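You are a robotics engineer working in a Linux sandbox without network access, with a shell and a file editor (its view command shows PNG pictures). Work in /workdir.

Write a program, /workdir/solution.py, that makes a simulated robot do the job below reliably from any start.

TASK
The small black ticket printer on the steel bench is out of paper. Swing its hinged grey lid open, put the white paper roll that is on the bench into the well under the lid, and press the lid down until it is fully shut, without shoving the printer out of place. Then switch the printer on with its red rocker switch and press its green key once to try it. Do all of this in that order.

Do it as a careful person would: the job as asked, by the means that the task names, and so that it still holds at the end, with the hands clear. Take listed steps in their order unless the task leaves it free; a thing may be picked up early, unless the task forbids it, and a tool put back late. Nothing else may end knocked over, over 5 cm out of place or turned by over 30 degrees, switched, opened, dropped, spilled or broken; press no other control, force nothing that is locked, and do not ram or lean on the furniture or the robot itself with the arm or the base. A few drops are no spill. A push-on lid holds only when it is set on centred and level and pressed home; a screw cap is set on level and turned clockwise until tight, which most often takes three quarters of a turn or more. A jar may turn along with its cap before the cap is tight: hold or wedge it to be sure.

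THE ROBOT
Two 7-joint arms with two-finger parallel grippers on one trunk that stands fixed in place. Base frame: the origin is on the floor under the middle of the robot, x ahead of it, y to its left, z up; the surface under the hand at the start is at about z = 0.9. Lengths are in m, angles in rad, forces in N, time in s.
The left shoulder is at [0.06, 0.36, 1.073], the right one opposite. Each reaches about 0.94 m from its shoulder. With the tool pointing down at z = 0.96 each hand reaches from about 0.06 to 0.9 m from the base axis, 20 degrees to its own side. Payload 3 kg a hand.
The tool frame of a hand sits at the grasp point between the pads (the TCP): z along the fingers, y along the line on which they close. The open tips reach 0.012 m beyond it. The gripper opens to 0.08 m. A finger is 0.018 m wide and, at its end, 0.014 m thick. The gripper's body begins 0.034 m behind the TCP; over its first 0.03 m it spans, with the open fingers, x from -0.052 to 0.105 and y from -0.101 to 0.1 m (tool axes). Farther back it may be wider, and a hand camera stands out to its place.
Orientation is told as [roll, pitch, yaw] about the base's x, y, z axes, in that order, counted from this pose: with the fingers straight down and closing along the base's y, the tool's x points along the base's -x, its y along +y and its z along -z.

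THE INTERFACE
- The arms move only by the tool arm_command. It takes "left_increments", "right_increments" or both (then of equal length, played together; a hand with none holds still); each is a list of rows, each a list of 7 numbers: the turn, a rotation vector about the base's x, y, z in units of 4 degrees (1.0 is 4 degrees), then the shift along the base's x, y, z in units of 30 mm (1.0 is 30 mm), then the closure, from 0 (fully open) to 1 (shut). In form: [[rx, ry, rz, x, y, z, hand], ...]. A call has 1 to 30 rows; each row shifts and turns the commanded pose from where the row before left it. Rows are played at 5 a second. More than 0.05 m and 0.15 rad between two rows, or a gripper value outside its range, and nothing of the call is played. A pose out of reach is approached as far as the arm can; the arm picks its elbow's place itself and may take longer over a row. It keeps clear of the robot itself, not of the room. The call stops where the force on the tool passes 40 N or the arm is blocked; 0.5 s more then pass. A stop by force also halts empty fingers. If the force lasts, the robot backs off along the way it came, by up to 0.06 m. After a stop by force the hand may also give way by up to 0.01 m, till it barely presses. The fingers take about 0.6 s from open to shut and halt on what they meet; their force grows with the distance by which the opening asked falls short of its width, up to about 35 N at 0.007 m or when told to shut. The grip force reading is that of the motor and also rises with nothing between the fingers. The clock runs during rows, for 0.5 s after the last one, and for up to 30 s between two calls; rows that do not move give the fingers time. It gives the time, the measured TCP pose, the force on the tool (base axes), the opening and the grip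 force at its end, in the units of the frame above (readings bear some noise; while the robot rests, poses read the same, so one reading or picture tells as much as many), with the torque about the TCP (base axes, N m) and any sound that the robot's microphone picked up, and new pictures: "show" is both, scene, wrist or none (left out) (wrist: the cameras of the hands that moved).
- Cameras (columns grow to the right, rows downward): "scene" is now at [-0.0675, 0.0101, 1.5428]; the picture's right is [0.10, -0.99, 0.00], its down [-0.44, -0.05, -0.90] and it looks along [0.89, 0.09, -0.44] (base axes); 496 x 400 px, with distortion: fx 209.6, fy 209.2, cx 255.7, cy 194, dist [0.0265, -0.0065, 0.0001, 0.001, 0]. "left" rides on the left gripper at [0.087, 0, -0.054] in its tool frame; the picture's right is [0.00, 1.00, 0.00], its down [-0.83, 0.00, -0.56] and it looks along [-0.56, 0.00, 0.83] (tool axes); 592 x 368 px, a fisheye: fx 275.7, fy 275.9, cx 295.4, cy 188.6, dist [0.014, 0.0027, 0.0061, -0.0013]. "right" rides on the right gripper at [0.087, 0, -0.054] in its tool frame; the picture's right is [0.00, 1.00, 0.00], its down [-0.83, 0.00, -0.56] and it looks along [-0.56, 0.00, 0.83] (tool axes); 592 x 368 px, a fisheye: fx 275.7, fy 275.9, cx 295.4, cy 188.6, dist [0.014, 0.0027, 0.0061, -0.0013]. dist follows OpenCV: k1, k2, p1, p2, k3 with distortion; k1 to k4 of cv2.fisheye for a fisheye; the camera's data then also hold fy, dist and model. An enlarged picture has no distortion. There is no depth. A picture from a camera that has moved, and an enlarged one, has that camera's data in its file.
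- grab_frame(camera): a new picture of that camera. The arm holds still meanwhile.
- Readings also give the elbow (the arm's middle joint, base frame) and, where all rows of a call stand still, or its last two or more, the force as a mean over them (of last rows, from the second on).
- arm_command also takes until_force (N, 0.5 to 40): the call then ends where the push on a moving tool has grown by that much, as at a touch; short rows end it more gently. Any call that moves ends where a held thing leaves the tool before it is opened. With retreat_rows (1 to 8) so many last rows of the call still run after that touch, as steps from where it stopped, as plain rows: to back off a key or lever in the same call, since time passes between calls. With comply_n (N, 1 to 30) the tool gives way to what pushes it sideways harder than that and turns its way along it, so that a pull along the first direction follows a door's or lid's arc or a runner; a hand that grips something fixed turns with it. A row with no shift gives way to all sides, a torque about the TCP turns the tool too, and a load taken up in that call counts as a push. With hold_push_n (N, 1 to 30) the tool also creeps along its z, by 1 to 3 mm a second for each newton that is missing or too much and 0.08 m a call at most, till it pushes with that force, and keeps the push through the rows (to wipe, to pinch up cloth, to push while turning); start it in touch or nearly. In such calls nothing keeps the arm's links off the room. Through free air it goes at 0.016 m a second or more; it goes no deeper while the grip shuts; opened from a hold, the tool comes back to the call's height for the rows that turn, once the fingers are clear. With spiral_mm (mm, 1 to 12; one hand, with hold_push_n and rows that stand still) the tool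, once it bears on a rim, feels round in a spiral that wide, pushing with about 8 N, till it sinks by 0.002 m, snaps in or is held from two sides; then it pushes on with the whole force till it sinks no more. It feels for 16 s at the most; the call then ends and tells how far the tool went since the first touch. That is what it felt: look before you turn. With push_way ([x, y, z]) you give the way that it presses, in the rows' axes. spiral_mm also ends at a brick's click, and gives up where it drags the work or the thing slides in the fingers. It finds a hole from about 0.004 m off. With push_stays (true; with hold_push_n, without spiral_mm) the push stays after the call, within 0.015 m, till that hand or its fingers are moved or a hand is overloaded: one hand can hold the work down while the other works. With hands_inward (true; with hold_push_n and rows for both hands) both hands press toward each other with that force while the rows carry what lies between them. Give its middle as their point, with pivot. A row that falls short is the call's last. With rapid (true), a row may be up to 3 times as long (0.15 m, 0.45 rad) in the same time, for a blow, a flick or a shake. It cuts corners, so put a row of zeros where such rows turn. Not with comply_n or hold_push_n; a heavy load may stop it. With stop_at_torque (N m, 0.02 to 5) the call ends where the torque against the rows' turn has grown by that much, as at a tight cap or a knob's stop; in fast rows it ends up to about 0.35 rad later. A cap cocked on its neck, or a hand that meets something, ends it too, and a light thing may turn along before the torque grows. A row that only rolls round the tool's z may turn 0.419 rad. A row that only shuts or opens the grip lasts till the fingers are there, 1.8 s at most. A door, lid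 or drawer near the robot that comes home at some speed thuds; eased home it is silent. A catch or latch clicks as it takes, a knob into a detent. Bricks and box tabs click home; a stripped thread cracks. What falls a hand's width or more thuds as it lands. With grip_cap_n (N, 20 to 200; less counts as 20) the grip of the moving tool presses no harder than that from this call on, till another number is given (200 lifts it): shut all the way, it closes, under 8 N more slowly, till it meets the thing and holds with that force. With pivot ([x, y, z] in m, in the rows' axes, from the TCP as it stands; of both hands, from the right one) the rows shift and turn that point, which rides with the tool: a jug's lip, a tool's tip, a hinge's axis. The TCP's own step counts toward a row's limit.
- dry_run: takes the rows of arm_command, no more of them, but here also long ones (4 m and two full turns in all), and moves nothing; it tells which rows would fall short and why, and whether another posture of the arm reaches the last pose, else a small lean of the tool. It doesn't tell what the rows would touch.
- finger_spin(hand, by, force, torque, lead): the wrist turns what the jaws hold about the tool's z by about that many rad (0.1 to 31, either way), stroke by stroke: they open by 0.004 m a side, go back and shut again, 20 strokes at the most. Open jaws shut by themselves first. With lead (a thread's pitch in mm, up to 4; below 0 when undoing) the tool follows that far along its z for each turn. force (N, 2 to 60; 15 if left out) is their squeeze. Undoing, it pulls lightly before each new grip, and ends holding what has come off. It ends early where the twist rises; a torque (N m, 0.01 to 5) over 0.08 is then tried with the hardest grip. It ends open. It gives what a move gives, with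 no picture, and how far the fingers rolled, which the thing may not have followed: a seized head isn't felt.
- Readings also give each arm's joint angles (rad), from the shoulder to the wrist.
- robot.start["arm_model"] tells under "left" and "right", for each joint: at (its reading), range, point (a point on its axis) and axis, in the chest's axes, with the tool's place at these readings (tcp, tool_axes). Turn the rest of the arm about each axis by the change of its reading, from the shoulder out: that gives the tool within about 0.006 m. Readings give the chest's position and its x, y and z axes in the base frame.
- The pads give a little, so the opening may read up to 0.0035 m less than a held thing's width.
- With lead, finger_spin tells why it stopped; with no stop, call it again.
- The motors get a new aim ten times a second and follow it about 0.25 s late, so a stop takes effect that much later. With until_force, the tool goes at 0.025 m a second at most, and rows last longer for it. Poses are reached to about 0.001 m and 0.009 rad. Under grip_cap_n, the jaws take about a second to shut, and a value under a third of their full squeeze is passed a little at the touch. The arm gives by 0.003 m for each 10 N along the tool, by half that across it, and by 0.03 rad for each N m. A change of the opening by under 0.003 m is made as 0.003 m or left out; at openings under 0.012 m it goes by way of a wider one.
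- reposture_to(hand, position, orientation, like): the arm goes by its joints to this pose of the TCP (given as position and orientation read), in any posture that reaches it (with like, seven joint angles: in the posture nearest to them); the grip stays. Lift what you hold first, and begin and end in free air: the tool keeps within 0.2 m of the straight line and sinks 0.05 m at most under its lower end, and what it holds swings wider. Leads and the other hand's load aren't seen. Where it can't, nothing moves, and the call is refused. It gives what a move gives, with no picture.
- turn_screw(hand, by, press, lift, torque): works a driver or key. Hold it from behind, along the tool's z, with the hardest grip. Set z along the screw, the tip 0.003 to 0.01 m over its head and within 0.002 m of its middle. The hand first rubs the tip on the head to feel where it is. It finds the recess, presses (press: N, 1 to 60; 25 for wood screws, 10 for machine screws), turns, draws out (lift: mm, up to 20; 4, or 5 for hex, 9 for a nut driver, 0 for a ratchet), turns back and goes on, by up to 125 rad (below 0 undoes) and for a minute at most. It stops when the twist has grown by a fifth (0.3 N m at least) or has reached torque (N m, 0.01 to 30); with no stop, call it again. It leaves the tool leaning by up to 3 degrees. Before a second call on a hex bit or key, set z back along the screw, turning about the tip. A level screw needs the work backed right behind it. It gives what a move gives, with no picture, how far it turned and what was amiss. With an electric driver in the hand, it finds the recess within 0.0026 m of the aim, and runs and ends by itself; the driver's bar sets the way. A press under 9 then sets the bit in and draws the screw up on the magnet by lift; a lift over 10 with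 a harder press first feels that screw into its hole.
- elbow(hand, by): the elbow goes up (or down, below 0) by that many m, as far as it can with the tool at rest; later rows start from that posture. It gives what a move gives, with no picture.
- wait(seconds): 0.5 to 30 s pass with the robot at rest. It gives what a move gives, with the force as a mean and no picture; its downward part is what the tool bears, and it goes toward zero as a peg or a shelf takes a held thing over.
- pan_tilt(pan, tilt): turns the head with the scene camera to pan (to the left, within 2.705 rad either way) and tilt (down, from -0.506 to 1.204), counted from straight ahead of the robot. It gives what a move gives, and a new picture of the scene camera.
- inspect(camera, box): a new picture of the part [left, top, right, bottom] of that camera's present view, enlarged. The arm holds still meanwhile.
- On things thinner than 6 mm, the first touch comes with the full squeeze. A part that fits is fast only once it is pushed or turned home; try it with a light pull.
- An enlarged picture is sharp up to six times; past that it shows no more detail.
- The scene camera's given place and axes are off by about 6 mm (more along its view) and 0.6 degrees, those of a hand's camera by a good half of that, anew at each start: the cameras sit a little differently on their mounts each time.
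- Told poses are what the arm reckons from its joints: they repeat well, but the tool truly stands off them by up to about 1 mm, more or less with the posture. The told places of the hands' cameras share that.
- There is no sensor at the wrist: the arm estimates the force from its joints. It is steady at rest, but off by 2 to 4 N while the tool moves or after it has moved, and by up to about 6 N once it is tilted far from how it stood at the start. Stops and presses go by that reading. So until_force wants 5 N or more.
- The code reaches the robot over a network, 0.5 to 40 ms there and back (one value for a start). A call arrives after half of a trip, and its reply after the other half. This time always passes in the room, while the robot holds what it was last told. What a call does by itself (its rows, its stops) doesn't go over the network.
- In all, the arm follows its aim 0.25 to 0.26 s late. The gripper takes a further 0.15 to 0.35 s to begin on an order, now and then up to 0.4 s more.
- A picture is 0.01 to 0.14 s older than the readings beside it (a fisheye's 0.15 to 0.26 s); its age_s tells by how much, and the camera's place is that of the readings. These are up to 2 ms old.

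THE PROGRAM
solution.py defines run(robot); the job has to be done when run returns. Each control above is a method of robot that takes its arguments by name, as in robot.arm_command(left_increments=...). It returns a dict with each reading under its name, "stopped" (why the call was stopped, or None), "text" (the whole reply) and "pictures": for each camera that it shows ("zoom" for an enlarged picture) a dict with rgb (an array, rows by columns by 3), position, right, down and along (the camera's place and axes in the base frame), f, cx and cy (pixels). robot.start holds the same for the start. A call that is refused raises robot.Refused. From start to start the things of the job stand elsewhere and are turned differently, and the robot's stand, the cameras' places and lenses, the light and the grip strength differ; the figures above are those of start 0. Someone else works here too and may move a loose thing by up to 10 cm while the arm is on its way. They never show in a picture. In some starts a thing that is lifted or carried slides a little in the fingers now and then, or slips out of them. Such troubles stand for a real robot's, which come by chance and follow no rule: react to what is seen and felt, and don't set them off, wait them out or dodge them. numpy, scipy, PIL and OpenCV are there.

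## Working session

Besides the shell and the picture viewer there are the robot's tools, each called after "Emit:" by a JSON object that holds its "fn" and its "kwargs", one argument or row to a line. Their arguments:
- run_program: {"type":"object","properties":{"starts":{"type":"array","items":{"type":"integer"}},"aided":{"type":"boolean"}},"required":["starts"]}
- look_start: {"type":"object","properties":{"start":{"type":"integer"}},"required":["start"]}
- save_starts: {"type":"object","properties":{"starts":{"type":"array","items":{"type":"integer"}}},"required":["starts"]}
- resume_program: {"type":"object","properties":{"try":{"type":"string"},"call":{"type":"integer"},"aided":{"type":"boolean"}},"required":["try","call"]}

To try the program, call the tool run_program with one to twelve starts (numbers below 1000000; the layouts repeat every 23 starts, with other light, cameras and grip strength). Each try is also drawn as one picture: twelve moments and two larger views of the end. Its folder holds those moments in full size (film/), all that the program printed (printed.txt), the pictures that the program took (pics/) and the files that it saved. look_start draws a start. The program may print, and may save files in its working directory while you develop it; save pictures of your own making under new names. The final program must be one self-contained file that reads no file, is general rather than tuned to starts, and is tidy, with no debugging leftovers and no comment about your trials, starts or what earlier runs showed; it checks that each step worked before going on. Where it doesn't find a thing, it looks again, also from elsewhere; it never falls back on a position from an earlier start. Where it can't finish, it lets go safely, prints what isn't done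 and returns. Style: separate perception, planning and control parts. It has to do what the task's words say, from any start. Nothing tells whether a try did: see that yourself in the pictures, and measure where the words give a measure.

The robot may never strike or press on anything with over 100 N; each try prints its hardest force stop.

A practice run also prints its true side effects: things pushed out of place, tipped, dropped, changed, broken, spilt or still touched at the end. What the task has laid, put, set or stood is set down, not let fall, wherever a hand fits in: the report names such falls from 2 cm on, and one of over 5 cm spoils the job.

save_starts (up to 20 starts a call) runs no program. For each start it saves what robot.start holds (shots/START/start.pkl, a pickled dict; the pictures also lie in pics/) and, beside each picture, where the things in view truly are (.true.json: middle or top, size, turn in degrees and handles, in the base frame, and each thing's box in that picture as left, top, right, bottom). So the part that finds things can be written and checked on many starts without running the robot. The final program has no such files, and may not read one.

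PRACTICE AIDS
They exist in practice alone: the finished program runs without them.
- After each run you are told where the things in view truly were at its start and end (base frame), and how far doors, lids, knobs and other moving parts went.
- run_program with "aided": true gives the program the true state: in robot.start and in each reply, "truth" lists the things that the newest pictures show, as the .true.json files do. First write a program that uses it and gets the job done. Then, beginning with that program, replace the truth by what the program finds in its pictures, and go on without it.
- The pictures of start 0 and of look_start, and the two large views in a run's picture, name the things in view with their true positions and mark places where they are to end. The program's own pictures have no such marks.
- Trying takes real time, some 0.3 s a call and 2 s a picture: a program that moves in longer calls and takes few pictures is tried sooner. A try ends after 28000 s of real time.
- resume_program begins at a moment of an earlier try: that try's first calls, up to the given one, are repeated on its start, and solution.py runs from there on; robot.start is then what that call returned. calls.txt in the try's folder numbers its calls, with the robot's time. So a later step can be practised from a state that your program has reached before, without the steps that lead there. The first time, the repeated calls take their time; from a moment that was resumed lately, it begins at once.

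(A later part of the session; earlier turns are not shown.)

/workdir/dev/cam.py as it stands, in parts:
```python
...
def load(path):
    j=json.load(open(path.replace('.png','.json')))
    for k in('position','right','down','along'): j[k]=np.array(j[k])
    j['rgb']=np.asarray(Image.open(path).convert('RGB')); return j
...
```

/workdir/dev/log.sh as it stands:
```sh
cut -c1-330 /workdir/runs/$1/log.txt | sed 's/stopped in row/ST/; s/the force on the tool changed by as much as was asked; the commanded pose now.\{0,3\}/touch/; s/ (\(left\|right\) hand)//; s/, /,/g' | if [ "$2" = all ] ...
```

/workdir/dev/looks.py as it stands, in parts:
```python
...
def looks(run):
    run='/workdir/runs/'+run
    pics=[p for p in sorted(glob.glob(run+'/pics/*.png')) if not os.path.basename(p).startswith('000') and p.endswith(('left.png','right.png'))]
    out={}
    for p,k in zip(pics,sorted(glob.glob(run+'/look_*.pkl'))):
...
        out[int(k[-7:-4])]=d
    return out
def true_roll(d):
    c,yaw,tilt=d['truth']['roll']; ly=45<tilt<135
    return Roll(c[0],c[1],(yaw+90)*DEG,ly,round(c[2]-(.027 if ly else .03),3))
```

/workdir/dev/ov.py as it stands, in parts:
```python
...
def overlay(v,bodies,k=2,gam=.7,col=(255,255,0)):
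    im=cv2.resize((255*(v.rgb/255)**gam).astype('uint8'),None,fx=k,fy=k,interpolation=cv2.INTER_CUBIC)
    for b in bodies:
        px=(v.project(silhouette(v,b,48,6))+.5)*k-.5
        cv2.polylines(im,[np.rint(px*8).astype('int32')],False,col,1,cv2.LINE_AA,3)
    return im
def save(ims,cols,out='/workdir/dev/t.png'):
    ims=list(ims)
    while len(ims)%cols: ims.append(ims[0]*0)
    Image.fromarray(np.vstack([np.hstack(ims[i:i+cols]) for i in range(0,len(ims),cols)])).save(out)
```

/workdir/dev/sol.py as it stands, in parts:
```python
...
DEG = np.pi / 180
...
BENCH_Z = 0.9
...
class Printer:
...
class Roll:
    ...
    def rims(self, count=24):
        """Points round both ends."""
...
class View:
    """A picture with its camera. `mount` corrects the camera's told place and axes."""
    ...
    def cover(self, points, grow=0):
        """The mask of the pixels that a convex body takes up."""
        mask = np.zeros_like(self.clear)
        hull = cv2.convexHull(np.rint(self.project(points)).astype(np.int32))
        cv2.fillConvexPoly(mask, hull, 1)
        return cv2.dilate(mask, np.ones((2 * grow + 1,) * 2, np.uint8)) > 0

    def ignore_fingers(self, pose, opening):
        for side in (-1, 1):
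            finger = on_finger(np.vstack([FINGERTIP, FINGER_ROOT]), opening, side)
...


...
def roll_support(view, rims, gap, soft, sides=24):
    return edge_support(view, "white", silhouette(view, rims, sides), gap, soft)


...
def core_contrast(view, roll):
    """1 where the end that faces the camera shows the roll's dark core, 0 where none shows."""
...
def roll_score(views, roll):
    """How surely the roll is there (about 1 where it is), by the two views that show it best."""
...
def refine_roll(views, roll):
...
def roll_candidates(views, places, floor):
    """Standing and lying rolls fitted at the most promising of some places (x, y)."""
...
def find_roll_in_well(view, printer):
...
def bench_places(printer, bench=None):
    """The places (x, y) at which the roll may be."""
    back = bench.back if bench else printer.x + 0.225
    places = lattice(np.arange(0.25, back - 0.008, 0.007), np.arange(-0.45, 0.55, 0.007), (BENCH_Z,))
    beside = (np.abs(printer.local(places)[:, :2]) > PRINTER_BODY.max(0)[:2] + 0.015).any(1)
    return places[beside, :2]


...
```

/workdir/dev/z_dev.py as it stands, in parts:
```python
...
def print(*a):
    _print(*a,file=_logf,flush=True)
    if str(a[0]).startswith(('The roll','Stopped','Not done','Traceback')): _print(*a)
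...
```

```bash
cd /workdir && cat src/b_see.py src/c_roll.py
```

```text
# ======================================================================================
# Perception
# ======================================================================================

FISHEYE_LIMIT = 62 * DEG
PALM_LIMIT = 31 * DEG
EDGE_STEP = {"dark": 30.0, "white": 20.0, "red": 20.0, "green": 15.0, "teal": 6.0, "any": 14.0}


class View:
    """A picture with its camera. `mount` corrects the camera's told place and axes."""

    def __init__(self, picture, mount=np.zeros(6)):
        told = np.array([picture["right"], picture["down"], picture["along"]], float)
        self.position = np.asarray(picture["position"]) + mount[:3] @ told
        self.axes = Rotation.from_rotvec(mount[3:]).as_matrix() @ told
        self.fisheye = picture.get("model") == "fisheye"
        self.focal = np.array([picture["f"], picture.get("fy", picture["f"])])
        self.middle = np.array([picture["cx"], picture["cy"]])
        self.dist = np.asarray(picture.get("dist", np.zeros(5)), float)
        self.rgb = cv2.GaussianBlur(picture["rgb"].astype(np.float32), (0, 0), 0.8)
        red, green, blue = np.moveaxis(self.rgb, -1, 0)
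        self.channels = {
            "dark": -self.rgb.mean(-1),
            "white": self.rgb.min(-1),
            "red": red - np.maximum(green, blue),
            "green": green - np.maximum(red, blue),
            "teal": (green + blue) / 2 - red,
        }
        self.clear = np.ones(red.shape, np.uint8)
        if self.fisheye:
            rows, columns = np.indices(red.shape)
            across, down = np.moveaxis((np.dstack([columns, rows]) - self.middle) / self.focal, -1, 0)
            self.clear[(np.hypot(across, down) > FISHEYE_LIMIT) | (down > PALM_LIMIT)] = 0

    def project(self, points):
        x, y, z = np.moveaxis((points - self.position) @ self.axes.T, -1, 0)
        k = self.dist
        if self.fisheye:
            radius = np.maximum(np.hypot(x, y), 1e-9)
            angle = np.minimum(np.arctan2(radius, z), 1.5)
            scale = angle * np.polyval([k[3], k[2], k[1], k[0], 1.0], angle**2) / radius
            flat = np.stack([x * scale, y * scale], -1)
        else:
            x, y = (np.clip(v / np.maximum(z, 1e-6), -1.8, 1.8) for v in (x, y))
            square = x * x + y * y
            scale = np.polyval([k[4], k[1], k[0], 1.0], square)
            flat = np.stack([x * scale + 2 * k[2] * x * y + k[3] * (square + 2 * x * x),
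                             y * scale + 2 * k[3] * x * y + k[2] * (square + 2 * y * y)], -1)
        return flat * self.focal + self.middle

    def on_level(self, pixels, height):
        """Where the rays through some pixels meet a level plane."""
        lens = np.array([[self.focal[0], 0, self.middle[0]], [0, self.focal[1], self.middle[1]], [0, 0, 1]])
        straighten = cv2.fisheye.undistortPoints if self.fisheye else cv2.undistortPoints
        flat = straighten(np.reshape(pixels, (-1, 1, 2)).astype(float), lens, self.dist).reshape(-1, 2)
        rays = np.column_stack([flat, np.ones(len(flat))]) @ self.axes
        return self.position + rays * (height - self.position[2]) / np.minimum(rays[:, 2:], -1e-3)

    def cover(self, points, grow=0):
        """The mask of the pixels that a convex body takes up."""
        mask = np.zeros_like(self.clear)
        hull = cv2.convexHull(np.rint(self.project(points)).astype(np.int32))
        cv2.fillConvexPoly(mask, hull, 1)
        return cv2.dilate(mask, np.ones((2 * grow + 1,) * 2, np.uint8)) > 0

    def ignore_fingers(self, pose, opening):
        for side in (-1, 1):
            finger = on_finger(np.vstack([FINGERTIP, FINGER_ROOT]), opening, side)
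            self.clear[self.cover(on_tool(pose, finger), grow=3)] = 0


def sample(image, pixels, order=1):
    return ndimage.map_coordinates(image, [pixels[..., 1], pixels[..., 0]], order=order)


def subdivide(corners, steps):
    share = np.linspace(0, 1, steps, endpoint=False)[:, None]
    points = corners[..., :-1, None, :] * (1 - share) + corners[..., 1:, None, :] * share
    return np.concatenate([points.reshape(*corners.shape[:-2], -1, 3), corners[..., -1:, :]], -2)


def silhouette(view, bodies, sides=24, steps=2):
    """The closed outline, clockwise in the picture, of convex bodies given by their corners."""
    turn = np.linspace(0, 2 * np.pi, sides + 1)
    outermost = np.argmax(view.project(bodies) @ np.array([np.cos(turn), np.sin(turn)]), -2)
    return subdivide(np.take_along_axis(bodies, outermost[..., None], -2), steps)


def edge_support(view, channel, outline, gap=0.0, soft=1.0):
    """How well an outline parts high values inside from low ones outside (-1 to 1), and
    the share of it that is in sight. The picture is probed `gap` metres to either side.
    The channel "any" stands for a change of colour either way."""
    pixels = view.project(outline)
    middles = (pixels[..., 1:, :] + pixels[..., :-1, :]) / 2
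    chords = np.diff(pixels, axis=-2)
    lengths = np.linalg.norm(chords, axis=-1)
    distance = np.linalg.norm(outline[..., 1:, :] - view.position, axis=-1, keepdims=True)
    inward = unit(chords[..., ::-1] * [-1, 1]) * np.maximum(gap * view.focal[0] / distance, 1.2)
    images = np.moveaxis(view.rgb, -1, 0) if channel == "any" else [view.channels[channel]]
    steps = [sample(image, middles + inward) - sample(image, middles - inward) for image in images]
    step = np.linalg.norm(steps, axis=0) if channel == "any" else steps[0]
    seen = lengths * sample(view.clear, middles + inward, 0) * sample(view.clear, middles - inward, 0)
    total = np.maximum(lengths.sum(-1), 1e-9)
    return (seen * np.tanh(step / (soft * EDGE_STEP[channel]))).sum(-1) / total, seen.sum(-1) / total


def climb(score, start, scale, gaps):
    """Maximise score(values, gap), from coarse gaps to fine; `scale` is the first step."""
    values = np.array(start, float)
    for level, gap in enumerate(gaps):
        step = np.asarray(scale) / 2**level
        simplex = np.vstack([np.zeros(len(values)), np.eye(len(values))])
        found = optimize.minimize(lambda change: -score(values + change * step, gap), simplex[0], method="Nelder-Mead",
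                                  options={"initial_simplex": simplex, "xatol": 0.05, "fatol": 1.0, "maxfev": 150})
        values = values + found.x * step
    return values


def calibrate_mount(picture, pose, opening):
    """Correct a hand camera's told place by where it sees the seams of its own finger pads."""
    view = View(picture)
    view.clear[:] = 1
    seams = on_tool(pose, np.array([on_finger(subdivide(PAD_SEAM, 10)[1:-1], opening, side)[::side] for side in (-1, 1)]))
    local = (seams - view.position) @ view.axes.T

    def score(shifts, twist, gap):
        moved = (local - shifts[..., None, None, :]) @ about_z(twist).T
        return edge_support(view, "dark", view.position + moved @ view.axes, gap, soft=4.0)[0].mean(-1)

    shifts = lattice(np.linspace(-0.01, 0.01, 17), np.linspace(-0.01, 0.01, 17), np.linspace(-0.015, 0.015, 13))
    first = shifts[np.argmax(score(shifts, 0.0, 0.001))]
    *shift, twist = climb(lambda v, gap: score(v[:3], v[3], gap), [*first, 0.0], [0.001] * 3 + [0.01], (0.0007, 0.0))
    if score(np.array(shift), twist, 0.0007) < 0.25:
        return np.zeros(6)
    return np.array([*shift, 0.0, 0.0, twist])


def printer_support(views, printer, gap, soft=1.0):
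    parts = (("red", printer.at(ROCKER), 3), ("green", printer.at(KEY), 3), ("teal", printer.on_lid(LID, printer.lid), 10))
    return np.mean([edge_support(view, channel, silhouette(view, body, steps=steps), gap, soft)[0]
                    for view in views for channel, body, steps in parts])


def refine_printer(views, printer):
    def score(values, gap):
        return printer_support(views, Printer(*values, printer.lid), gap, soft=4.0)

    start = [printer.x, printer.y, printer.yaw]
    return Printer(*climb(score, start, [0.004, 0.004, 2 * DEG], (0.005, 0.002, 0.0)), printer.lid)


def colour_spots(view, channel, height):
    """Where the patches of a colour would be if they lay at a height."""
    mask = (view.channels[channel] > EDGE_STEP[channel]) & (view.clear > 0)
    _, _, stats, middles = cv2.connectedComponentsWithStats(mask.astype(np.uint8))
    middles = middles[1:][stats[1:, cv2.CC_STAT_AREA] >= 6]
    return view.on_level(middles, height) if len(middles) else []


def lid_angle(views, printer):
    angles = np.arange(0, LID_FULLY_OPEN + DEG, DEG)
    lids = np.array([printer.on_lid(LID, angle) for angle in angles])
    scores = sum(edge_support(view, "teal", silhouette(view, lids, steps=10), 0.002, soft=2.0)[0] for view in views)
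    return angles[np.argmax(scores)]


def find_printer(views):
    """The printer, found by its red rocker and green key side by side, or None."""
    rocker, key = ROCKER.mean(0), KEY.mean(0)
    guesses = []
    for view in views:
        spots = (colour_spots(view, channel, BENCH_Z + rocker[2]) for channel in ("red", "green"))
        for red, green in itertools.product(*spots):
            if abs(np.linalg.norm(red - green) - np.linalg.norm(rocker - key)) < 0.012:
                yaw = bearing(red - green) - np.pi / 2
                x, y, _ = (red + green) / 2 - about_z(yaw) @ (rocker + key) / 2
                guess = Printer(x, y, wrap(yaw))
                guesses.append(replace(guess, lid=lid_angle(views, guess)))
    if not guesses:
        return None
    printer = refine_printer(views, max(guesses, key=lambda guess: printer_support(views, guess, 0.006)))
    printer = replace(printer, lid=lid_angle(views, printer))
    return printer if max(printer_support([view], printer, 0.003) for view in views) > 0.45 else None


def roll_support(view, rims, gap, soft, sides=24):
    return edge_support(view, "white", silhouette(view, rims, sides), gap, soft)


def paper_likeness(view, roll):
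    """1 where the roll's place shows plain, untinted white; less for print or colour."""
    inner = roll.centre + 0.75 * (roll.rims() - roll.centre)
    colours = view.rgb[view.cover(inner) & (view.clear > 0)]
    if len(colours) < 8:
        return 0.0
    red, _, blue = np.median(colours, 0)
    white = colours.min(1)
    plain = np.mean(white > 0.45 * np.percentile(white, 90))
    return np.clip((blue / max(red, 1.0) - 0.65) / 0.15, 0, 1) * np.clip((plain - 0.5) / 0.3, 0, 1)


def core_contrast(view, roll):
    """1 where the end that faces the camera shows the roll's dark core, 0 where none shows."""
    end = min(np.split(roll.rims(), 2), key=lambda rim: np.linalg.norm(rim.mean(0) - view.position))
    middle = end.mean(0)
    core, paper = (view.project(middle + share * (end - middle)) for share in (0.08, 0.6))
    if not sample(view.clear, core, 0).all():
        return 0.0
    core, paper = (sample(view.channels["white"], pixels) for pixels in (core, paper))
    return np.clip((1 - core.mean() / max(np.percentile(paper, 15), 1.0)) / 0.25, 0, 1)


def roll_score(views, roll):
    """How surely the roll is there (about 1 where it is), by the two views that show it best."""
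    scores = []
    for view in views:
        support, seen = roll_support(view, roll.rims(), 0.002, 1.5)
        scores.append(support / max(seen, 0.7) * paper_likeness(view, roll) * (1 + 0.25 * core_contrast(view, roll)))
    best = sorted(scores)[-2:]
    return 0.7 * best[-1] + 0.3 * best[0]


def outline_shows(view, roll):
    """True if the roll's outline is there in a close view, be its ground darker or lighter."""
    support, seen = edge_support(view, "any", silhouette(view, roll.rims()), 0.003)
    return support > 0.7 * seen


def refine_roll(views, roll):
    def score(values, gap):
        rims = Roll(*values, lying=roll.lying, floor=roll.floor).rims()
        return sum(roll_support(view, rims, gap, 3.0)[0] for view in views)

    free = 3 if roll.lying else 2
    values = climb(score, [roll.x, roll.y, roll.heading][:free], [0.005, 0.005, 15 * DEG][:free], (0.004, 0.002, 0.0))
    return Roll(*values, lying=roll.lying, floor=roll.floor)


def roll_candidates(views, places, floor):
    """Standing and lying rolls fitted at the most promising of some places (x, y)."""
    shifts = np.column_stack([places, np.zeros(len(places))])
    light = sum(sample(view.channels["white"], view.project(shifts + UP * (floor + 0.035)))
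                > np.percentile(view.channels["white"], 40) for view in views)
    shifts = shifts[light >= min(2, len(views))]
    if not len(shifts):
        return
    shapes = [Roll(0, 0, floor=floor)] + [Roll(0, 0, heading, True, floor) for heading in np.arange(6) * 30 * DEG]
    scores = np.array([sum(roll_support(view, shape.rims(12) + shifts[:, None], 0.005, 2.0, 12)[0] for view in views)
                       for shape in shapes])
    for _ in range(4):
        near = np.linalg.norm(shifts - shifts[np.argmax(scores.max(0))], axis=1) < 0.03
        for kinds in (slice(0, 1), slice(1, None)):
            local = np.where(near, scores[kinds], -np.inf)
            kind, place = np.unravel_index(np.argmax(local), local.shape)
            yield refine_roll(views, replace(shapes[kinds][kind], x=shifts[place, 0], y=shifts[place, 1]))
        scores[:, near] = -len(views)


def find_roll(views, places, floor=BENCH_Z, least=0.6):
    rated = [(roll_score(views, roll), roll) for roll in roll_candidates(views, places, floor)]
    score, roll = max(rated, key=lambda pair: pair[0], default=(0.0, None))
    return roll if score >= least else None


def find_roll_in_well(view, printer):
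    corners = lattice((-1, 1), (-1, 1), (0,)) * (WELL_HALF_WIDTH - 0.002)
    inside = copy.copy(view)
    inside.clear = view.clear * view.cover(printer.at(corners + [WELL_FLOOR[0], 0.0, HINGE[2]]))
    steps = np.linspace(-0.025, 0.025, 11)
    places = printer.at(WELL_FLOOR + lattice(steps, steps, (0,)))[:, :2]
    return find_roll([inside], places, BENCH_Z + WELL_FLOOR[2], least=0.45)


def bench_places(printer, bench=None):
    """The places (x, y) at which the roll may be."""
    back = bench.back if bench else printer.x + 0.225
    places = lattice(np.arange(0.25, back - 0.008, 0.007), np.arange(-0.45, 0.55, 0.007), (BENCH_Z,))
    beside = (np.abs(printer.local(places)[:, :2]) > PRINTER_BODY.max(0)[:2] + 0.015).any(1)
    return places[beside, :2]


def lettering_shows(view, corners):
    """True if a patch bears light and dark marks, as the lit display and a ticket do."""
    patch = view.rgb[view.cover(corners) & (view.clear > 0)]
    return len(patch) > 0 and np.ptp(np.percentile(patch[:, 1], (7, 90))) > 60


def relative_colours(view, points):
    """The picture's colours over the usual colour of the surface on which some points lie."""
    pixels = view.project(points)
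    pixels = pixels[sample(view.clear, pixels, 0) > 0]
    smooth = cv2.GaussianBlur(view.rgb, (0, 0), 1.0) + 6
    if not len(pixels):
        return smooth
    return smooth / [np.median(sample(smooth[..., colour], pixels)) for colour in range(3)]


def clear_of(things, narrowest):
    """What is left beside some things in a picture, without gaps under so many pixels wide."""
    disc = cv2.getStructuringElement(cv2.MORPH_ELLIPSE, (narrowest, narrowest))
    return cv2.morphologyEx(things.astype(np.uint8), cv2.MORPH_CLOSE, disc) == 0


def bare_bench(view):
    """The mask of the pixels that have the bench's colour, or are darker."""
    ratio = relative_colours(view, lattice(np.arange(0.35, 0.9, 0.02), np.arange(-0.3, 0.3, 0.02), (BENCH_Z,)))
    return clear_of((ratio.mean(-1) > 1.55) | (ratio[..., 0] / ratio[..., 2] > 1.3), 11)


def bare_wall(view, back):
    """The mask of the pixels that have the wall's tint."""
    ratio = relative_colours(view, lattice((back,), np.arange(-0.4, 0.6, 0.02), BENCH_Z + np.arange(0.03, 0.25, 0.02)))
    return clear_of(np.abs(np.log(ratio[..., 2] / ratio[..., :2].mean(-1))) > 0.055, 21)


CELL = 0.01
GRID = (np.arange(0.3, 1.15, CELL), np.arange(-0.7, 0.7, CELL), BENCH_Z + np.arange(0.005, 0.3, CELL))
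CLUTTER_HEIGHT = 0.15
OVERHANG = 0.08
FIXTURE_DEPTH, FIXTURE_HEIGHT = 0.065, 0.24


@dataclass(frozen=True)
class Bench:
    back: float
    right: float
    left: float
    clutter: np.ndarray


def bench_edges(views, masks, printer):
    """The x of the bench's back edge and the y of its two ends."""
    xs, ys, _ = GRID
    pixels = [view.project(lattice(xs, ys, (BENCH_Z,))) for view in views]
    seen = np.array([sample(view.clear, at, 0) for view, at in zip(views, pixels)])
    bare = seen * np.array([sample(mask, at, 0) for mask, at in zip(masks, pixels)])
    bare = (bare.sum(0) > np.maximum(0.6 * seen.sum(0), 1)).reshape(len(xs), len(ys))
    regions, _ = ndimage.label(ndimage.binary_opening(bare, np.ones((3, 3))))
    bare = regions == 1 + np.argmax(np.bincount(regions.ravel())[1:])
    along = ys[bare.sum(0) * CELL > 0.12]
    return max(xs[bare.sum(1) * CELL > 0.15][-1], printer.x + 0.1) + CELL, along[0], along[-1]


def map_bench(views, printer, roll):
    """Carve away the space through which a view shows bare bench or bare wall. What stays is
    clutter on the bench and fixtures on the wall, kept as the signed distance from them."""
    benches = [bare_bench(view) for view in views]
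    back, right, left = bench_edges(views, benches, printer)
    x, y, z = np.meshgrid(*GRID, indexing="ij")
    at_wall = x > back - FIXTURE_DEPTH
    region = (x < back) & (y > right + 0.02) & (z < BENCH_Z + np.where(at_wall, FIXTURE_HEIGHT, CLUTTER_HEIGHT))
    points = np.stack([x, y, z], -1)[region]
    tests, free = np.zeros(len(points)), np.zeros(len(points), bool)
    known = [printer.at(PRINTER_BODY), printer.on_lid(LID, printer.lid)] + ([roll.rims()] if roll else [])
    for view, bench in zip(views, benches):
        rays = points - view.position
        ends = view.position + rays * (BENCH_Z - view.position[2]) / np.minimum(rays[:, 2:], -1e-3)
        pixels = view.project(points)
        near_wall = ends[:, 0] > back - 0.04
        tested = (sample(view.clear, pixels, 0) > 0) & np.where(near_wall, at_wall[region], ends[:, 1] > right + 0.015)
        bare = sample(bench, pixels, 0) & (ends[:, 0] < back + 0.02) | sample(bare_wall(view, back), pixels, 0) & near_wall
        tests += tested
        free |= tested & (bare | sample(np.any([view.cover(body, grow=5) for body in known], 0), pixels, 0))
    taken = np.zeros_like(region)
    taken[region] = (tests >= 2) & ~free
    footprints = ndimage.binary_opening((taken & ~at_wall)[..., :3].any(-1), np.ones((3, 3)))
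    standing = (ndimage.distance_transform_edt(~footprints) * CELL < OVERHANG)[..., None] & footprints.any()
    taken = np.where(at_wall, ndimage.binary_opening(taken & at_wall, np.ones((4, 4, 4))), taken & standing)
    if not taken.any():
        return Bench(back, right, left, np.ones(taken.shape))
    distance = np.where(taken, 0.5 - ndimage.distance_transform_edt(taken), ndimage.distance_transform_edt(~taken) - 0.5)
    return Bench(back, right, left, distance * CELL)
```

```bash
cd /workdir && ls runs/018_start355 runs/018_start355/pics | head -60; bash dev/log.sh 017_start18 | head -24; cat dev/looks.py | head -60; cat dev/base.py | head -60
```

```text
runs/018_start355:
calls.txt
film
film.png
log.txt
look_003.pkl
look_007.pkl
look_010.pkl
look_028.pkl
look_031.pkl
look_034.pkl
look_037.pkl
look_046.pkl
look_049.pkl
look_052.pkl
look_065.pkl
look_079.pkl
look_088.pkl
look_097.pkl
look_105.pkl
pics
printed.txt
solution.py
world.pkl

runs/018_start355/pics:
000_left.json
000_left.png
000_right.json
000_right.png
000_scene.json
000_scene.png
003_left.json
003_left.png
004_scene.json
004_scene.png
008_right.json
008_right.png
011_right.json
011_right.png
033_right.json
033_right.png
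037_right.json
037_right.png
041_right.json
041_right.png
045_right.json
045_right.png
056_right.json
056_right.png
060_right.json
060_right.png
064_right.json
064_right.png
080_right.json
080_right.png
097_right.json
097_right.png
108_right.json
108_right.png
 TRUE lid=-0.0 roll=([0.703,0.048,0.93],167.0,0) sw=8.0 key=-0.0 jug=([0.57,0.235,0.972],-110.0,0) prn=([0.747,-0.16,0.937],-90.0,0)
== survey
> find_printer Printer(0.7452 -0.1631 yaw -0.2 lid 0) support 0.90
> find_roll Roll(0.7011 0.0454 standing floor 0.900) score 1.23
> map_bench Bench(0.98 -0.39 0.69) 
== ready_roll
> plan_grasp Grasp(right lay [0.698,0.046,0.945] [0,-41,-5] open 0.080) 
== take_roll Grasp(right lay [0.698,0.046,0.945] [0,-41,-5] open 0.080)
> find_roll Roll(0.7010 0.0481 standing floor 0.900) score 1.19
> plan_grasp Grasp(right lay [0.698,0.048,0.945] [0,-41,0] open 0.080) 
> outline 0.90
== move_roll Grasp(right lay [0.698,0.048,0.945] [0,-41,0] open 0.080)
  #13 arm r4 t17 p[0.6987,0.0472,0.9749] o[0,-41,0] F[-1,2,-1] w0.0528 sw9 q[1.7,-1.2,0.5,1.5]   TRUE roll=([0.703,0.048,0.96],167.0,0)
  #15 arm r20 t22 p[0.5207,-0.0551,0.9518] o[0,49,-90] F[-1,1,0] w0.0528 sw8 q[2.3,1.2,0.7,1.0]   TRUE roll=([0.521,-0.04,0.947],0.0,90)
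== set_down right [0.52,-0.055,0.93,0.0,0.855,-1.575]
  #16 arm r9 t24 p[0.5211,-0.0547,0.9313] o[0,49,-90] F[-2,2,2] w0.0528 sw10 q[2.3,1.2,0.6,0.9] ST 7: touch TRUE roll=([0.521,-0.039,0.927],0.0,90)
  #17 arm r1 t25 p[0.5211,-0.0547,0.9313] o[0,49,-90] F[-2,2,2] w0.0796 sw10 q[2.3,1.2,0.6,0.9]   TRUE roll=([0.52,-0.039,0.927],0.0,90)
> find_roll Roll(0.5205 -0.0394 lying 90 floor 0.900) score 1.00
> plan_grasp Grasp(right load [0.518,-0.039,0.947] [0,-8,0] open 0.080) 
== open_lid
> find_printer Printer(0.7454 -0.1615 yaw -0.5 lid 0) support 0.96
== swing_lid [[0.724,-0.161,0.994,0.0,-0.489,-0.008]]
  #28 arm r17 t42 p[0.7611,-0.1617,1.0701] o[0,-18,-1] F[-2,2,-1] w0.0436 sw18 q[1.6,-0.5,0.9,0.6]   TRUE lid=39.6 prn=([0.748,-0.161,0.937],-90.0,0)
  #29 arm r17 t46 p[0.8351,-0.1614,1.1071] o[0,-18,0] F[-5,0,2] w0.0440 sw25 q[1.1,-0.5,1.2,0.5]   TRUE lid=78.3 prn=([0.749,-0.161,0.937],-90.0,0)
import sys,glob,pickle,os; sys.path.insert(0,'/workdir/dev')
from sol import *; from cam import load; from ov import *
def looks(run):
    run='/workdir/runs/'+run
    pics=[p for p in sorted(glob.glob(run+'/pics/*.png')) if not os.path.basename(p).startswith('000') and p.endswith(('left.png','right.png'))]
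    out={}
    for p,k in zip(pics,sorted(glob.glob(run+'/look_*.pkl'))):
        d=pickle.load(open(k,'rb')); v=View(load(p),d['mount']); v.ignore_fingers(d['measured'],d['width']); d['view']=v; d['png']=p
        out[int(k[-7:-4])]=d
    return out
def true_roll(d):
    c,yaw,tilt=d['truth']['roll']; ly=45<tilt<135
    return Roll(c[0],c[1],(yaw+90)*DEG,ly,round(c[2]-(.027 if ly else .03),3))
import pickle
import numpy as np
from scipy.spatial.transform import Rotation as Rot
R0=np.diag([-1.,1,-1])
def rpy(r=0,p=0,y=0): return Rot.from_euler('xyz',np.radians([r,p,y])).as_matrix()@R0
def Ry(a): return Rot.from_euler('y',a,degrees=True).as_matrix()
def stretch(h,p,R):
    S=np.array([.06,.36 if h=='left' else -.36,1.073]); z=R[:,2]; d=p-.207*z-S; a=d@z
    return np.hypot(a,np.sqrt(d@d-a*a)-.088)
class B:
    def __init__(s,robot):
        s.r=robot; s.last=robot.start; s.g={h:1-robot.start[h+'_gripper_width']/.08 for h in('left','right')}; s.n=0
        s.cmd={h:s.pose(h) for h in s.g}
    def pose(s,h):
        return np.array(s.last[h+'_position']),Rot.from_euler('xyz',s.last[h+'_orientation']).as_matrix()@R0
    def go(s,h,p=None,R=None,g=None,v=.03,w=.12,hold=0,**k):
        p0,Ra=s.cmd[h]
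        p=p0 if p is None else np.array(p,float); R=Ra if R is None else R
        if g is not None: s.g[h]=float(np.clip(g,0,1))
        rv=Rot.from_matrix(R@Ra.T).as_rotvec(); d=p-p0
        n=max(1,int(np.ceil(max(np.linalg.norm(d)/v,np.linalg.norm(rv)/w))))
        rows=[[*(np.degrees(rv)/4/n),*(d/.03/n),s.g[h]]]*n+[[0]*6+[s.g[h]]]*hold
        s.cmd[h]=(p,R)
        for i in range(0,len(rows),30):
            s.last=s.r.arm_command(**{h+'_increments':[[float(x) for x in r] for r in rows[i:i+30]]},**k)
            if s.last['stopped'] or 'out of reach' in s.last['text']: s.cmd[h]=s.pose(h); break
        s.say(h,p)
        return s.last
    def rep(s,h,p,R,like=None):
        k={} if like is None else dict(like=[float(x) for x in like])
        s.last=s.r.reposture_to(hand=h,position=[float(x) for x in p],orientation=[float(x) for x in Rot.from_matrix(R@R0.T).as_euler('xyz')],**k)
        s.cmd[h]=(np.array(p,float),R); s.say(h,p)
    def say(s,h,p=None):
        L=s.last
        print(h[0],'t',L['t'],'p',L[h+'_position'],'' if p is None else ('e',((np.array(L[h+'_position'])-p)*1000).round(1).tolist()),'o',np.degrees(L[h+'_orientation']).round(0),'F',L.get(h+'_mean force',L[h+'_force']),'w',L[h+'_gripper_width'],L[h+'_finger_force'],'q4',L[h+'_joint angles'][3],L['stopped'] or '',*[l for l in L['text'].split('\n') if 'reach' in l or 'heard' in l.lower()])
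    def snap(s,cam,name=None,box=None):
        r=s.r.grab_frame(camera=cam) if box is None else s.r.inspect(camera=cam,box=box)
        return r
    def truth(s,*names):
        T={t['name']:t for t in s.last.get('truth',[])}
        print('       ',*[(n.split()[-1],t['now']) if 'now' in t else (n.split()[-1],t['centre'],t.get('yaw'),t.get('tilt')) for n,t in T.items() if n in (names or ('printer lid','ticket printer'))])
        return T
```

View /workdir/runs/018_start355/pics/008_right.png

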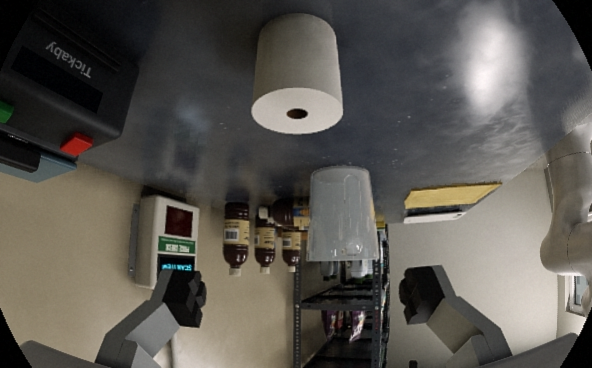

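```bash
cd /workdir && bash dev/log.sh 017_start18 | sed -n 24,60p; cat dev/ov.py; ls runs | tr '\n' ' '
```

```text
  #29 arm r17 t46 p[0.8351,-0.1614,1.1071] o[0,-18,0] F[-5,0,2] w0.0440 sw25 q[1.1,-0.5,1.2,0.5]   TRUE lid=78.3 prn=([0.749,-0.161,0.937],-90.0,0)
  #30 arm r1 t47 p[0.8352,-0.1613,1.1071] o[0,-18,0] F[-3,2,-1] w0.0656 sw25 q[1.1,-0.5,1.2,0.5]   TRUE lid=78.5
  #35 arm r24 t57 p[0.8425,-0.1609,1.0754] o[0,-35,0] F[-2,0,3] w0.0000 sw19 q[1.4,-0.7,0.6,0.7]   TRUE lid=95.4
> find_printer Printer(0.7473 -0.1617 yaw -0.8 lid 93) support 1.00
== load_roll
> plan_grasp Grasp(right load [0.518,-0.039,0.947] [0,-8,0] open 0.080) 
== take_roll Grasp(right load [0.518,-0.039,0.947] [0,-8,0] open 0.080)
> find_roll Roll(0.5189 -0.0397 lying 90 floor 0.900) score 1.00
> plan_grasp Grasp(right load [0.516,-0.04,0.947] [0,-8,0] open 0.080) 
> outline 1.00
  #48 arm r1 t70 p[0.5167,-0.0398,0.9468] o[0,-8,0] F[0,3,2] w0.0596 sw9 q[2.2,-0.4,0.7,0.9]   TRUE roll=([0.52,-0.039,0.927],-1.0,90)
== put_in_well Grasp(right load [0.516,-0.04,0.947] [0,-8,0] open 0.080)
  #49 arm r4 t72 p[0.5166,-0.0403,0.9771] o[0,-8,0] F[-1,1,-1] w0.0596 sw6 q[2.2,-0.3,0.7,0.8]   TRUE roll=([0.52,-0.04,0.957],-1.0,90)
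  #51 arm r7 t74 p[0.7441,-0.0369,1.0374] o[0,-8,-1] F[-1,1,-1] w0.0596 sw24 q[1.2,-0.5,1.2,0.7]   TRUE roll=([0.748,-0.037,1.017],-1.0,90)
  #52 arm r15 t78 p[0.7827,-0.1619,0.9763] o[0,-8,-1] F[-1,2,0] w0.0596 sw23 q[1.4,-0.5,1.0,0.5]   TRUE roll=([0.787,-0.162,0.956],-1.0,90)
== set_down right [0.782,-0.162,0.958,0.0,-0.14,-0.014]
  #53 arm r8 t80 p[0.7831,-0.162,0.9575] o[0,-8,-1] F[-2,2,1] w0.0596 sw25 q[1.4,-0.5,1.0,0.6] ST 8: touch TRUE lid=95.5 roll=([0.787,-0.162,0.937],-1.0,90)
  #55 arm r6 t83 p[0.7763,-0.1619,1.0315] o[0,-8,-1] F[-1,2,1] w0.0656 sw23 q[1.4,-0.5,1.1,0.5]   TRUE lid=95.7 roll=([0.787,-0.162,0.938],-1.0,90)
== search_roll
> find_printer Printer(0.7482 -0.1614 yaw -0.9 lid 94) support 1.00
> find_roll Roll(0.7680 -0.1592 standing floor 0.911) score 0.64
> plan_grasp Grasp(right shift [0.76,-0.161,0.965] [0,-8,15] open 0.066) 
== take_roll Grasp(right shift [0.76,-0.161,0.965] [0,-8,15] open 0.066)
> find_roll Roll(0.7847 -0.1626 lying 89 floor 0.911) score 0.98
== shut_lid
  #66 arm r21 t96 p[0.8391,-0.1626,1.0999] o[0,-33,-1] F[0,0,1] w0.0676 sw19 q[1.4,-0.7,0.7,0.7]   TRUE lid=79.2
== swing_lid [[0.84,-0.163,1.105,0.0,-0.314,-0.016]]
  #68 arm r1 t100 p[0.8387,-0.1621,1.1045] o[0,-18,-1] F[-2,4,1] w0.0436 sw25 q[1.0,-0.5,1.2,0.5]   TRUE lid=79.3
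  #69 arm r17 t104 p[0.7609,-0.1614,1.0668] o[0,-18,-1] F[0,3,2] w0.0436 sw18 q[1.6,-0.5,0.9,0.6]   TRUE lid=37.3 prn=([0.749,-0.161,0.937],-91.0,0)
  #70 arm r16 t108 p[0.7268,-0.1609,0.9987] o[0,-26,-1] F[-2,1,1] w0.0440 sw14 q[1.9,-0.7,0.5,0.8]   TRUE lid=1.1
  #71 arm r1 t109 p[0.7268,-0.1609,0.9988] o[0,-26,-1] F[-1,1,1] w0.0660 sw14 q[1.9,-0.7,0.5,0.8]  heard: click TRUE lid=-0.0
> find_printer Printer(0.7478 -0.1607 yaw -1.1 lid 0) support 0.96
== press [0.008,0.0,0.082] -0.2618 0.0050 14
  #80 arm r8 t119 p[0.752,-0.1605,0.9952] o[0,-15,-1] F[-2,1,2] w0.0236 sw19 q[1.7,-0.6,0.8,0.6] ST 8: touch
> find_printer Printer(0.7475 -0.1612 yaw -1.2 lid 0) support 0.96
== switch_on
== press [-0.055,0.035,0.078] 0.1745 0.0030 11
import sys; sys.path.insert(0,'/workdir/dev')
from sol import *
from PIL import Image
def overlay(v,bodies,k=2,gam=.7,col=(255,255,0)):
    im=cv2.resize((255*(v.rgb/255)**gam).astype('uint8'),None,fx=k,fy=k,interpolation=cv2.INTER_CUBIC)
    for b in bodies:
        px=(v.project(silhouette(v,b,48,6))+.5)*k-.5
        cv2.polylines(im,[np.rint(px*8).astype('int32')],False,col,1,cv2.LINE_AA,3)
    return im
def save(ims,cols,out='/workdir/dev/t.png'):
    ims=list(ims)
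    while len(ims)%cols: ims.append(ims[0]*0)
    Image.fromarray(np.vstack([np.hstack(ims[i:i+cols]) for i in range(0,len(ims),cols)])).save(out)
003_start0 004_start0 005_start0 006_start0 007_start0 008_start0 009_start0 010_start0 012_start10 012_start3 013_start15 013_start19 013_start7 013_start8 014_start19 014_start7 015_start19 015_start7 016_start12 016_start19 016_start2 016_start22 016_start6 016_start7 017_start0 017_start1 017_start11 017_start13 017_start14 017_start16 017_start17 017_start18 017_start20 017_start4 017_start5 017_start9 018_start101 018_start1021 018_start12345 018_start203 018_start2048 018_start355 018_start424242 018_start467 018_start5555 018_start70007 018_start800019 018_start999998 
```

```bash
cd /workdir/dev && cat > t_weak.py <<'E'
from looks import *
import sol
def show(r): return 'Roll(%.4f %.4f %s)'%(r.x,r.y,'lying %.0f'%(r.heading/DEG%180) if r.lying else 'standing')
L=looks('018_start355'); d=L[7]; v=d['view']; print(d['truth']['roll'])
P=Printer(.745,-.1609,-.2*DEG); places=bench_places(P); e=np.array([.5378,-.067])
pl=places[np.linalg.norm(places-e,axis=1)<.13]
c=list(roll_candidates([v],pl,BENCH_Z))
for r in c: print(show(r),'%.2f'%roll_score([v],r))
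t=refine_roll([v],Roll(*e)); print('seeded',show(t),roll_score([v],t))
ims=[overlay(v,[r.rims() for r in c[:2]]+[t.rims()],k=2)]
L=looks('017_start18'); print(sorted(L))
k=[k for k in L if 55<k<62][0]; d=L[k]; v=d['view']; print(k,d['truth']['roll'])
P=Printer(.7482,-.1614,-.9*DEG,94*DEG)
_rc=sol.roll_candidates
def rc(views,*a):
    c=list(_rc(views,*a))
    for r in c: print(show(r),'%.2f'%roll_score(views,r))
    t=refine_roll(views,Roll(.787,-.162,90*DEG,True,.911)); print('seeded',show(t),roll_score(views,t))
    ims.append(overlay(v,[r.rims() for r in c[:2]]+[t.rims()],k=2))
    return c
sol.roll_candidates=rc
find_roll_in_well(v,P)
save(ims,1)
E
python t_weak.py
```

```text
([0.54, -0.067, 0.93], -44.0, 0)
Roll(0.5395 -0.0706 standing) 0.55
Roll(0.5469 -0.0450 lying 170) 0.61
Roll(0.4158 -0.0456 standing) 0.35
Roll(0.4154 -0.0441 lying 91) 0.51
Roll(0.5478 -0.0163 standing) 0.16
Roll(0.5594 -0.0268 lying 38) 0.34
Roll(0.4276 -0.0680 standing) 0.47
Roll(0.4255 -0.0663 lying 127) 0.46
seeded Roll(0.5394 -0.0706 standing) 0.5502224755378191
[3, 7, 10, 19, 22, 40, 43, 46, 59, 62, 76, 85, 94, 102]
59 ([0.787, -0.162, 0.938], -1.0, 90)
Roll(0.7680 -0.1592 standing) 0.64
Roll(0.7866 -0.1633 lying 89) 0.99
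Roll(0.7680 -0.1592 standing) 0.64
Roll(0.7703 -0.1642 lying 22) 0.56
Roll(0.7680 -0.1592 standing) 0.64
Roll(0.7701 -0.1686 lying 174) 0.46
Roll(0.7971 -0.1578 standing) 0.24
Roll(0.8117 -0.1346 lying 33) 0.00
seeded Roll(0.7864 -0.1634 lying 88) 0.9949491549396992
```

View /workdir/dev/t.png

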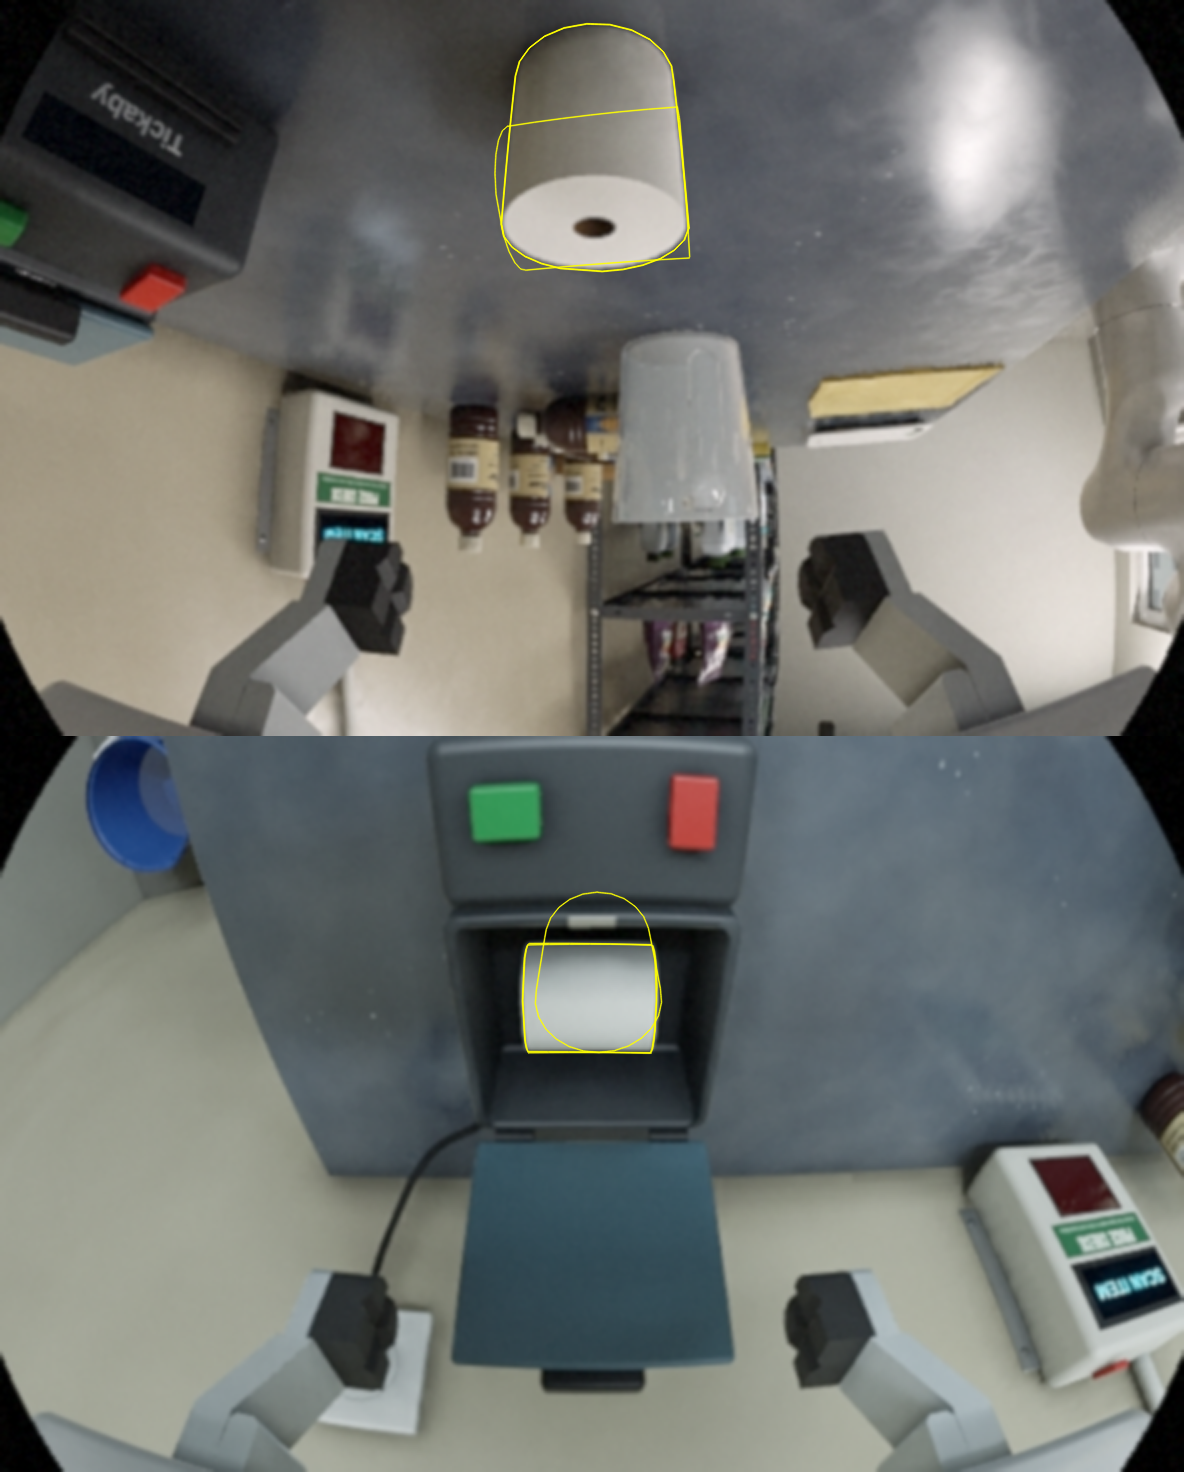

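```bash
cd /workdir/dev && cat > t_coll.py <<'E'
# collect every hand look with the true roll, as it was at the next known truth
from looks import *
import re
rows=[]
for run in sorted(os.listdir('/workdir/runs')):
    if run[:3] not in('016','017','018'): continue
    log=open('/workdir/runs/%s/log.txt'%run).read().split('\n')
    L=looks(run); P=None
    for i,l in enumerate(log):
        m=re.match(r'> find_printer Printer\((\S+) (\S+) yaw (\S+) lid (\S+)\)',l)
        if m: P=Printer(float(m[1]),float(m[2]),float(m[3])*DEG,float(m[4])*DEG)
        if l.startswith('> find_roll') or l.startswith('> outline'):
            g=[x for x in log[max(0,i-2):i] if 'grab_frame' in x]
            if not g or 'scene' in g[-1]: continue
            n=int(re.search(r'#(\d+)',g[-1])[1]); d=L[n]
            rows.append(dict(run=run,n=n,png=d['png'],mount=d['mount'],measured=d['measured'],width=d['width'],truth=d['truth']['roll'],printer=vars(P),kind=l.split()[1],line=l))
pickle.dump(rows,open('rolllooks.pkl','wb')); print(len(rows))
E
python t_coll.py
cat > t_parts.py <<'E'
from looks import *
rows=pickle.load(open('rolllooks.pkl','rb'))
out=[]
for d in rows:
    if d['kind']!='find_roll': continue
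    v=View(load(d['png']),d['mount']); v.ignore_fingers(d['measured'],d['width'])
    t=true_roll(dict(truth=dict(roll=d['truth']))); t=replace(t,floor=BENCH_Z if t.floor<.905 else .911); r=refine_roll([v],t)
    s,seen=roll_support(v,r.rims(),.002,1.5)
    inner=r.centre+.75*(r.rims()-r.centre); c=v.rgb[v.cover(inner)&(v.clear>0)]; w=c.min(1); red,_,blue=np.median(c,0)
    out.append((roll_score([v],r),d['run'],d['n'],r.lying,s/max(seen,.7),seen,blue/red,np.mean(w>.45*np.percentile(w,90)),np.percentile(w,20)/np.percentile(w,90),core_contrast(v,r),np.hypot(r.x-t.x,r.y-t.y)))
for o in sorted(out)[:14]: print('%.2f %s %d %s sup %.2f seen %.2f b/r %.2f plain %.2f p20/p90 %.2f core %.2f err %.4f'%o)
a=np.array([o[4:] for o in out]); print(np.percentile(a,[0,5,50,95,100],axis=0).round(3))
E
python t_parts.py
```

```text
Traceback (most recent call last):
  File "/workdir/dev/t_coll.py", line 7, in <module>
    log=open('/workdir/runs/%s/log.txt'%run).read().split('\n')
        ~~~~^^^^^^^^^^^^^^^^^^^^^^^^^^^^^^^^
FileNotFoundError: [Errno 2] No such file or directory: '/workdir/runs/016_start12/log.txt'
Traceback (most recent call last):
  File "/workdir/dev/t_parts.py", line 2, in <module>
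    rows=pickle.load(open('rolllooks.pkl','rb'))
                     ~~~~^^^^^^^^^^^^^^^^^^^^^^
FileNotFoundError: [Errno 2] No such file or directory: 'rolllooks.pkl'
```

```bash
cd /workdir/dev && sed -i "s/if run\[:3\] not in('016','017','018'): continue/if not os.path.exists('\/workdir\/runs\/%s\/log.txt'%run) or run<'016': continue/" t_coll.py && python t_coll.py && python t_parts.py
```

```text
156
0.55 018_start355 7 False sup 0.73 seen 1.00 b/r 0.89 plain 0.68 p20/p90 0.38 core 1.00 err 0.0037
0.78 018_start1021 59 True sup 0.78 seen 1.00 b/r 1.19 plain 1.00 p20/p90 0.79 core 0.00 err 0.0061
0.87 017_start18 62 True sup 0.87 seen 1.00 b/r 1.06 plain 0.91 p20/p90 0.60 core 0.00 err 0.0017
0.94 018_start2048 61 True sup 0.94 seen 1.00 b/r 1.05 plain 0.94 p20/p90 0.71 core 0.00 err 0.0011
0.95 017_start5 59 True sup 0.95 seen 1.00 b/r 0.98 plain 0.94 p20/p90 0.68 core 0.00 err 0.0009
0.95 018_start999998 59 True sup 0.95 seen 1.00 b/r 1.07 plain 0.95 p20/p90 0.74 core 0.00 err 0.0020
0.95 017_start13 59 True sup 0.95 seen 1.00 b/r 0.97 plain 0.95 p20/p90 0.79 core 0.00 err 0.0008
0.95 018_start355 65 True sup 0.95 seen 1.00 b/r 0.91 plain 0.93 p20/p90 0.67 core 0.00 err 0.0018
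0.96 018_start70007 59 True sup 0.96 seen 1.00 b/r 0.99 plain 0.96 p20/p90 0.80 core 0.00 err 0.0002
0.96 017_start4 59 True sup 0.96 seen 1.00 b/r 1.03 plain 0.96 p20/p90 0.79 core 0.00 err 0.0014
0.96 017_start16 59 True sup 0.96 seen 1.00 b/r 1.05 plain 0.92 p20/p90 0.72 core 0.00 err 0.0012
0.97 018_start5555 61 True sup 0.97 seen 1.00 b/r 0.96 plain 0.96 p20/p90 0.72 core 0.00 err 0.0004
0.97 017_start17 59 True sup 0.97 seen 1.00 b/r 0.94 plain 0.97 p20/p90 0.75 core 0.00 err 0.0018
0.98 017_start18 59 True sup 0.98 seen 1.00 b/r 1.04 plain 0.98 p20/p90 0.74 core 0.00 err 0.0021
[[7.290e-01 1.000e+00 8.800e-01 6.820e-01 3.840e-01 0.000e+00 0.000e+00]
 [8.870e-01 1.000e+00 9.120e-01 9.180e-01 5.990e-01 0.000e+00 0.000e+00]
 [9.880e-01 1.000e+00 1.009e+00 9.900e-01 8.390e-01 0.000e+00 1.000e-03]
 [1.000e+00 1.000e+00 1.143e+00 1.000e+00 9.340e-01 1.000e+00 4.000e-03]
 [1.000e+00 1.000e+00 1.209e+00 1.000e+00 9.450e-01 1.000e+00 6.000e-03]]
```

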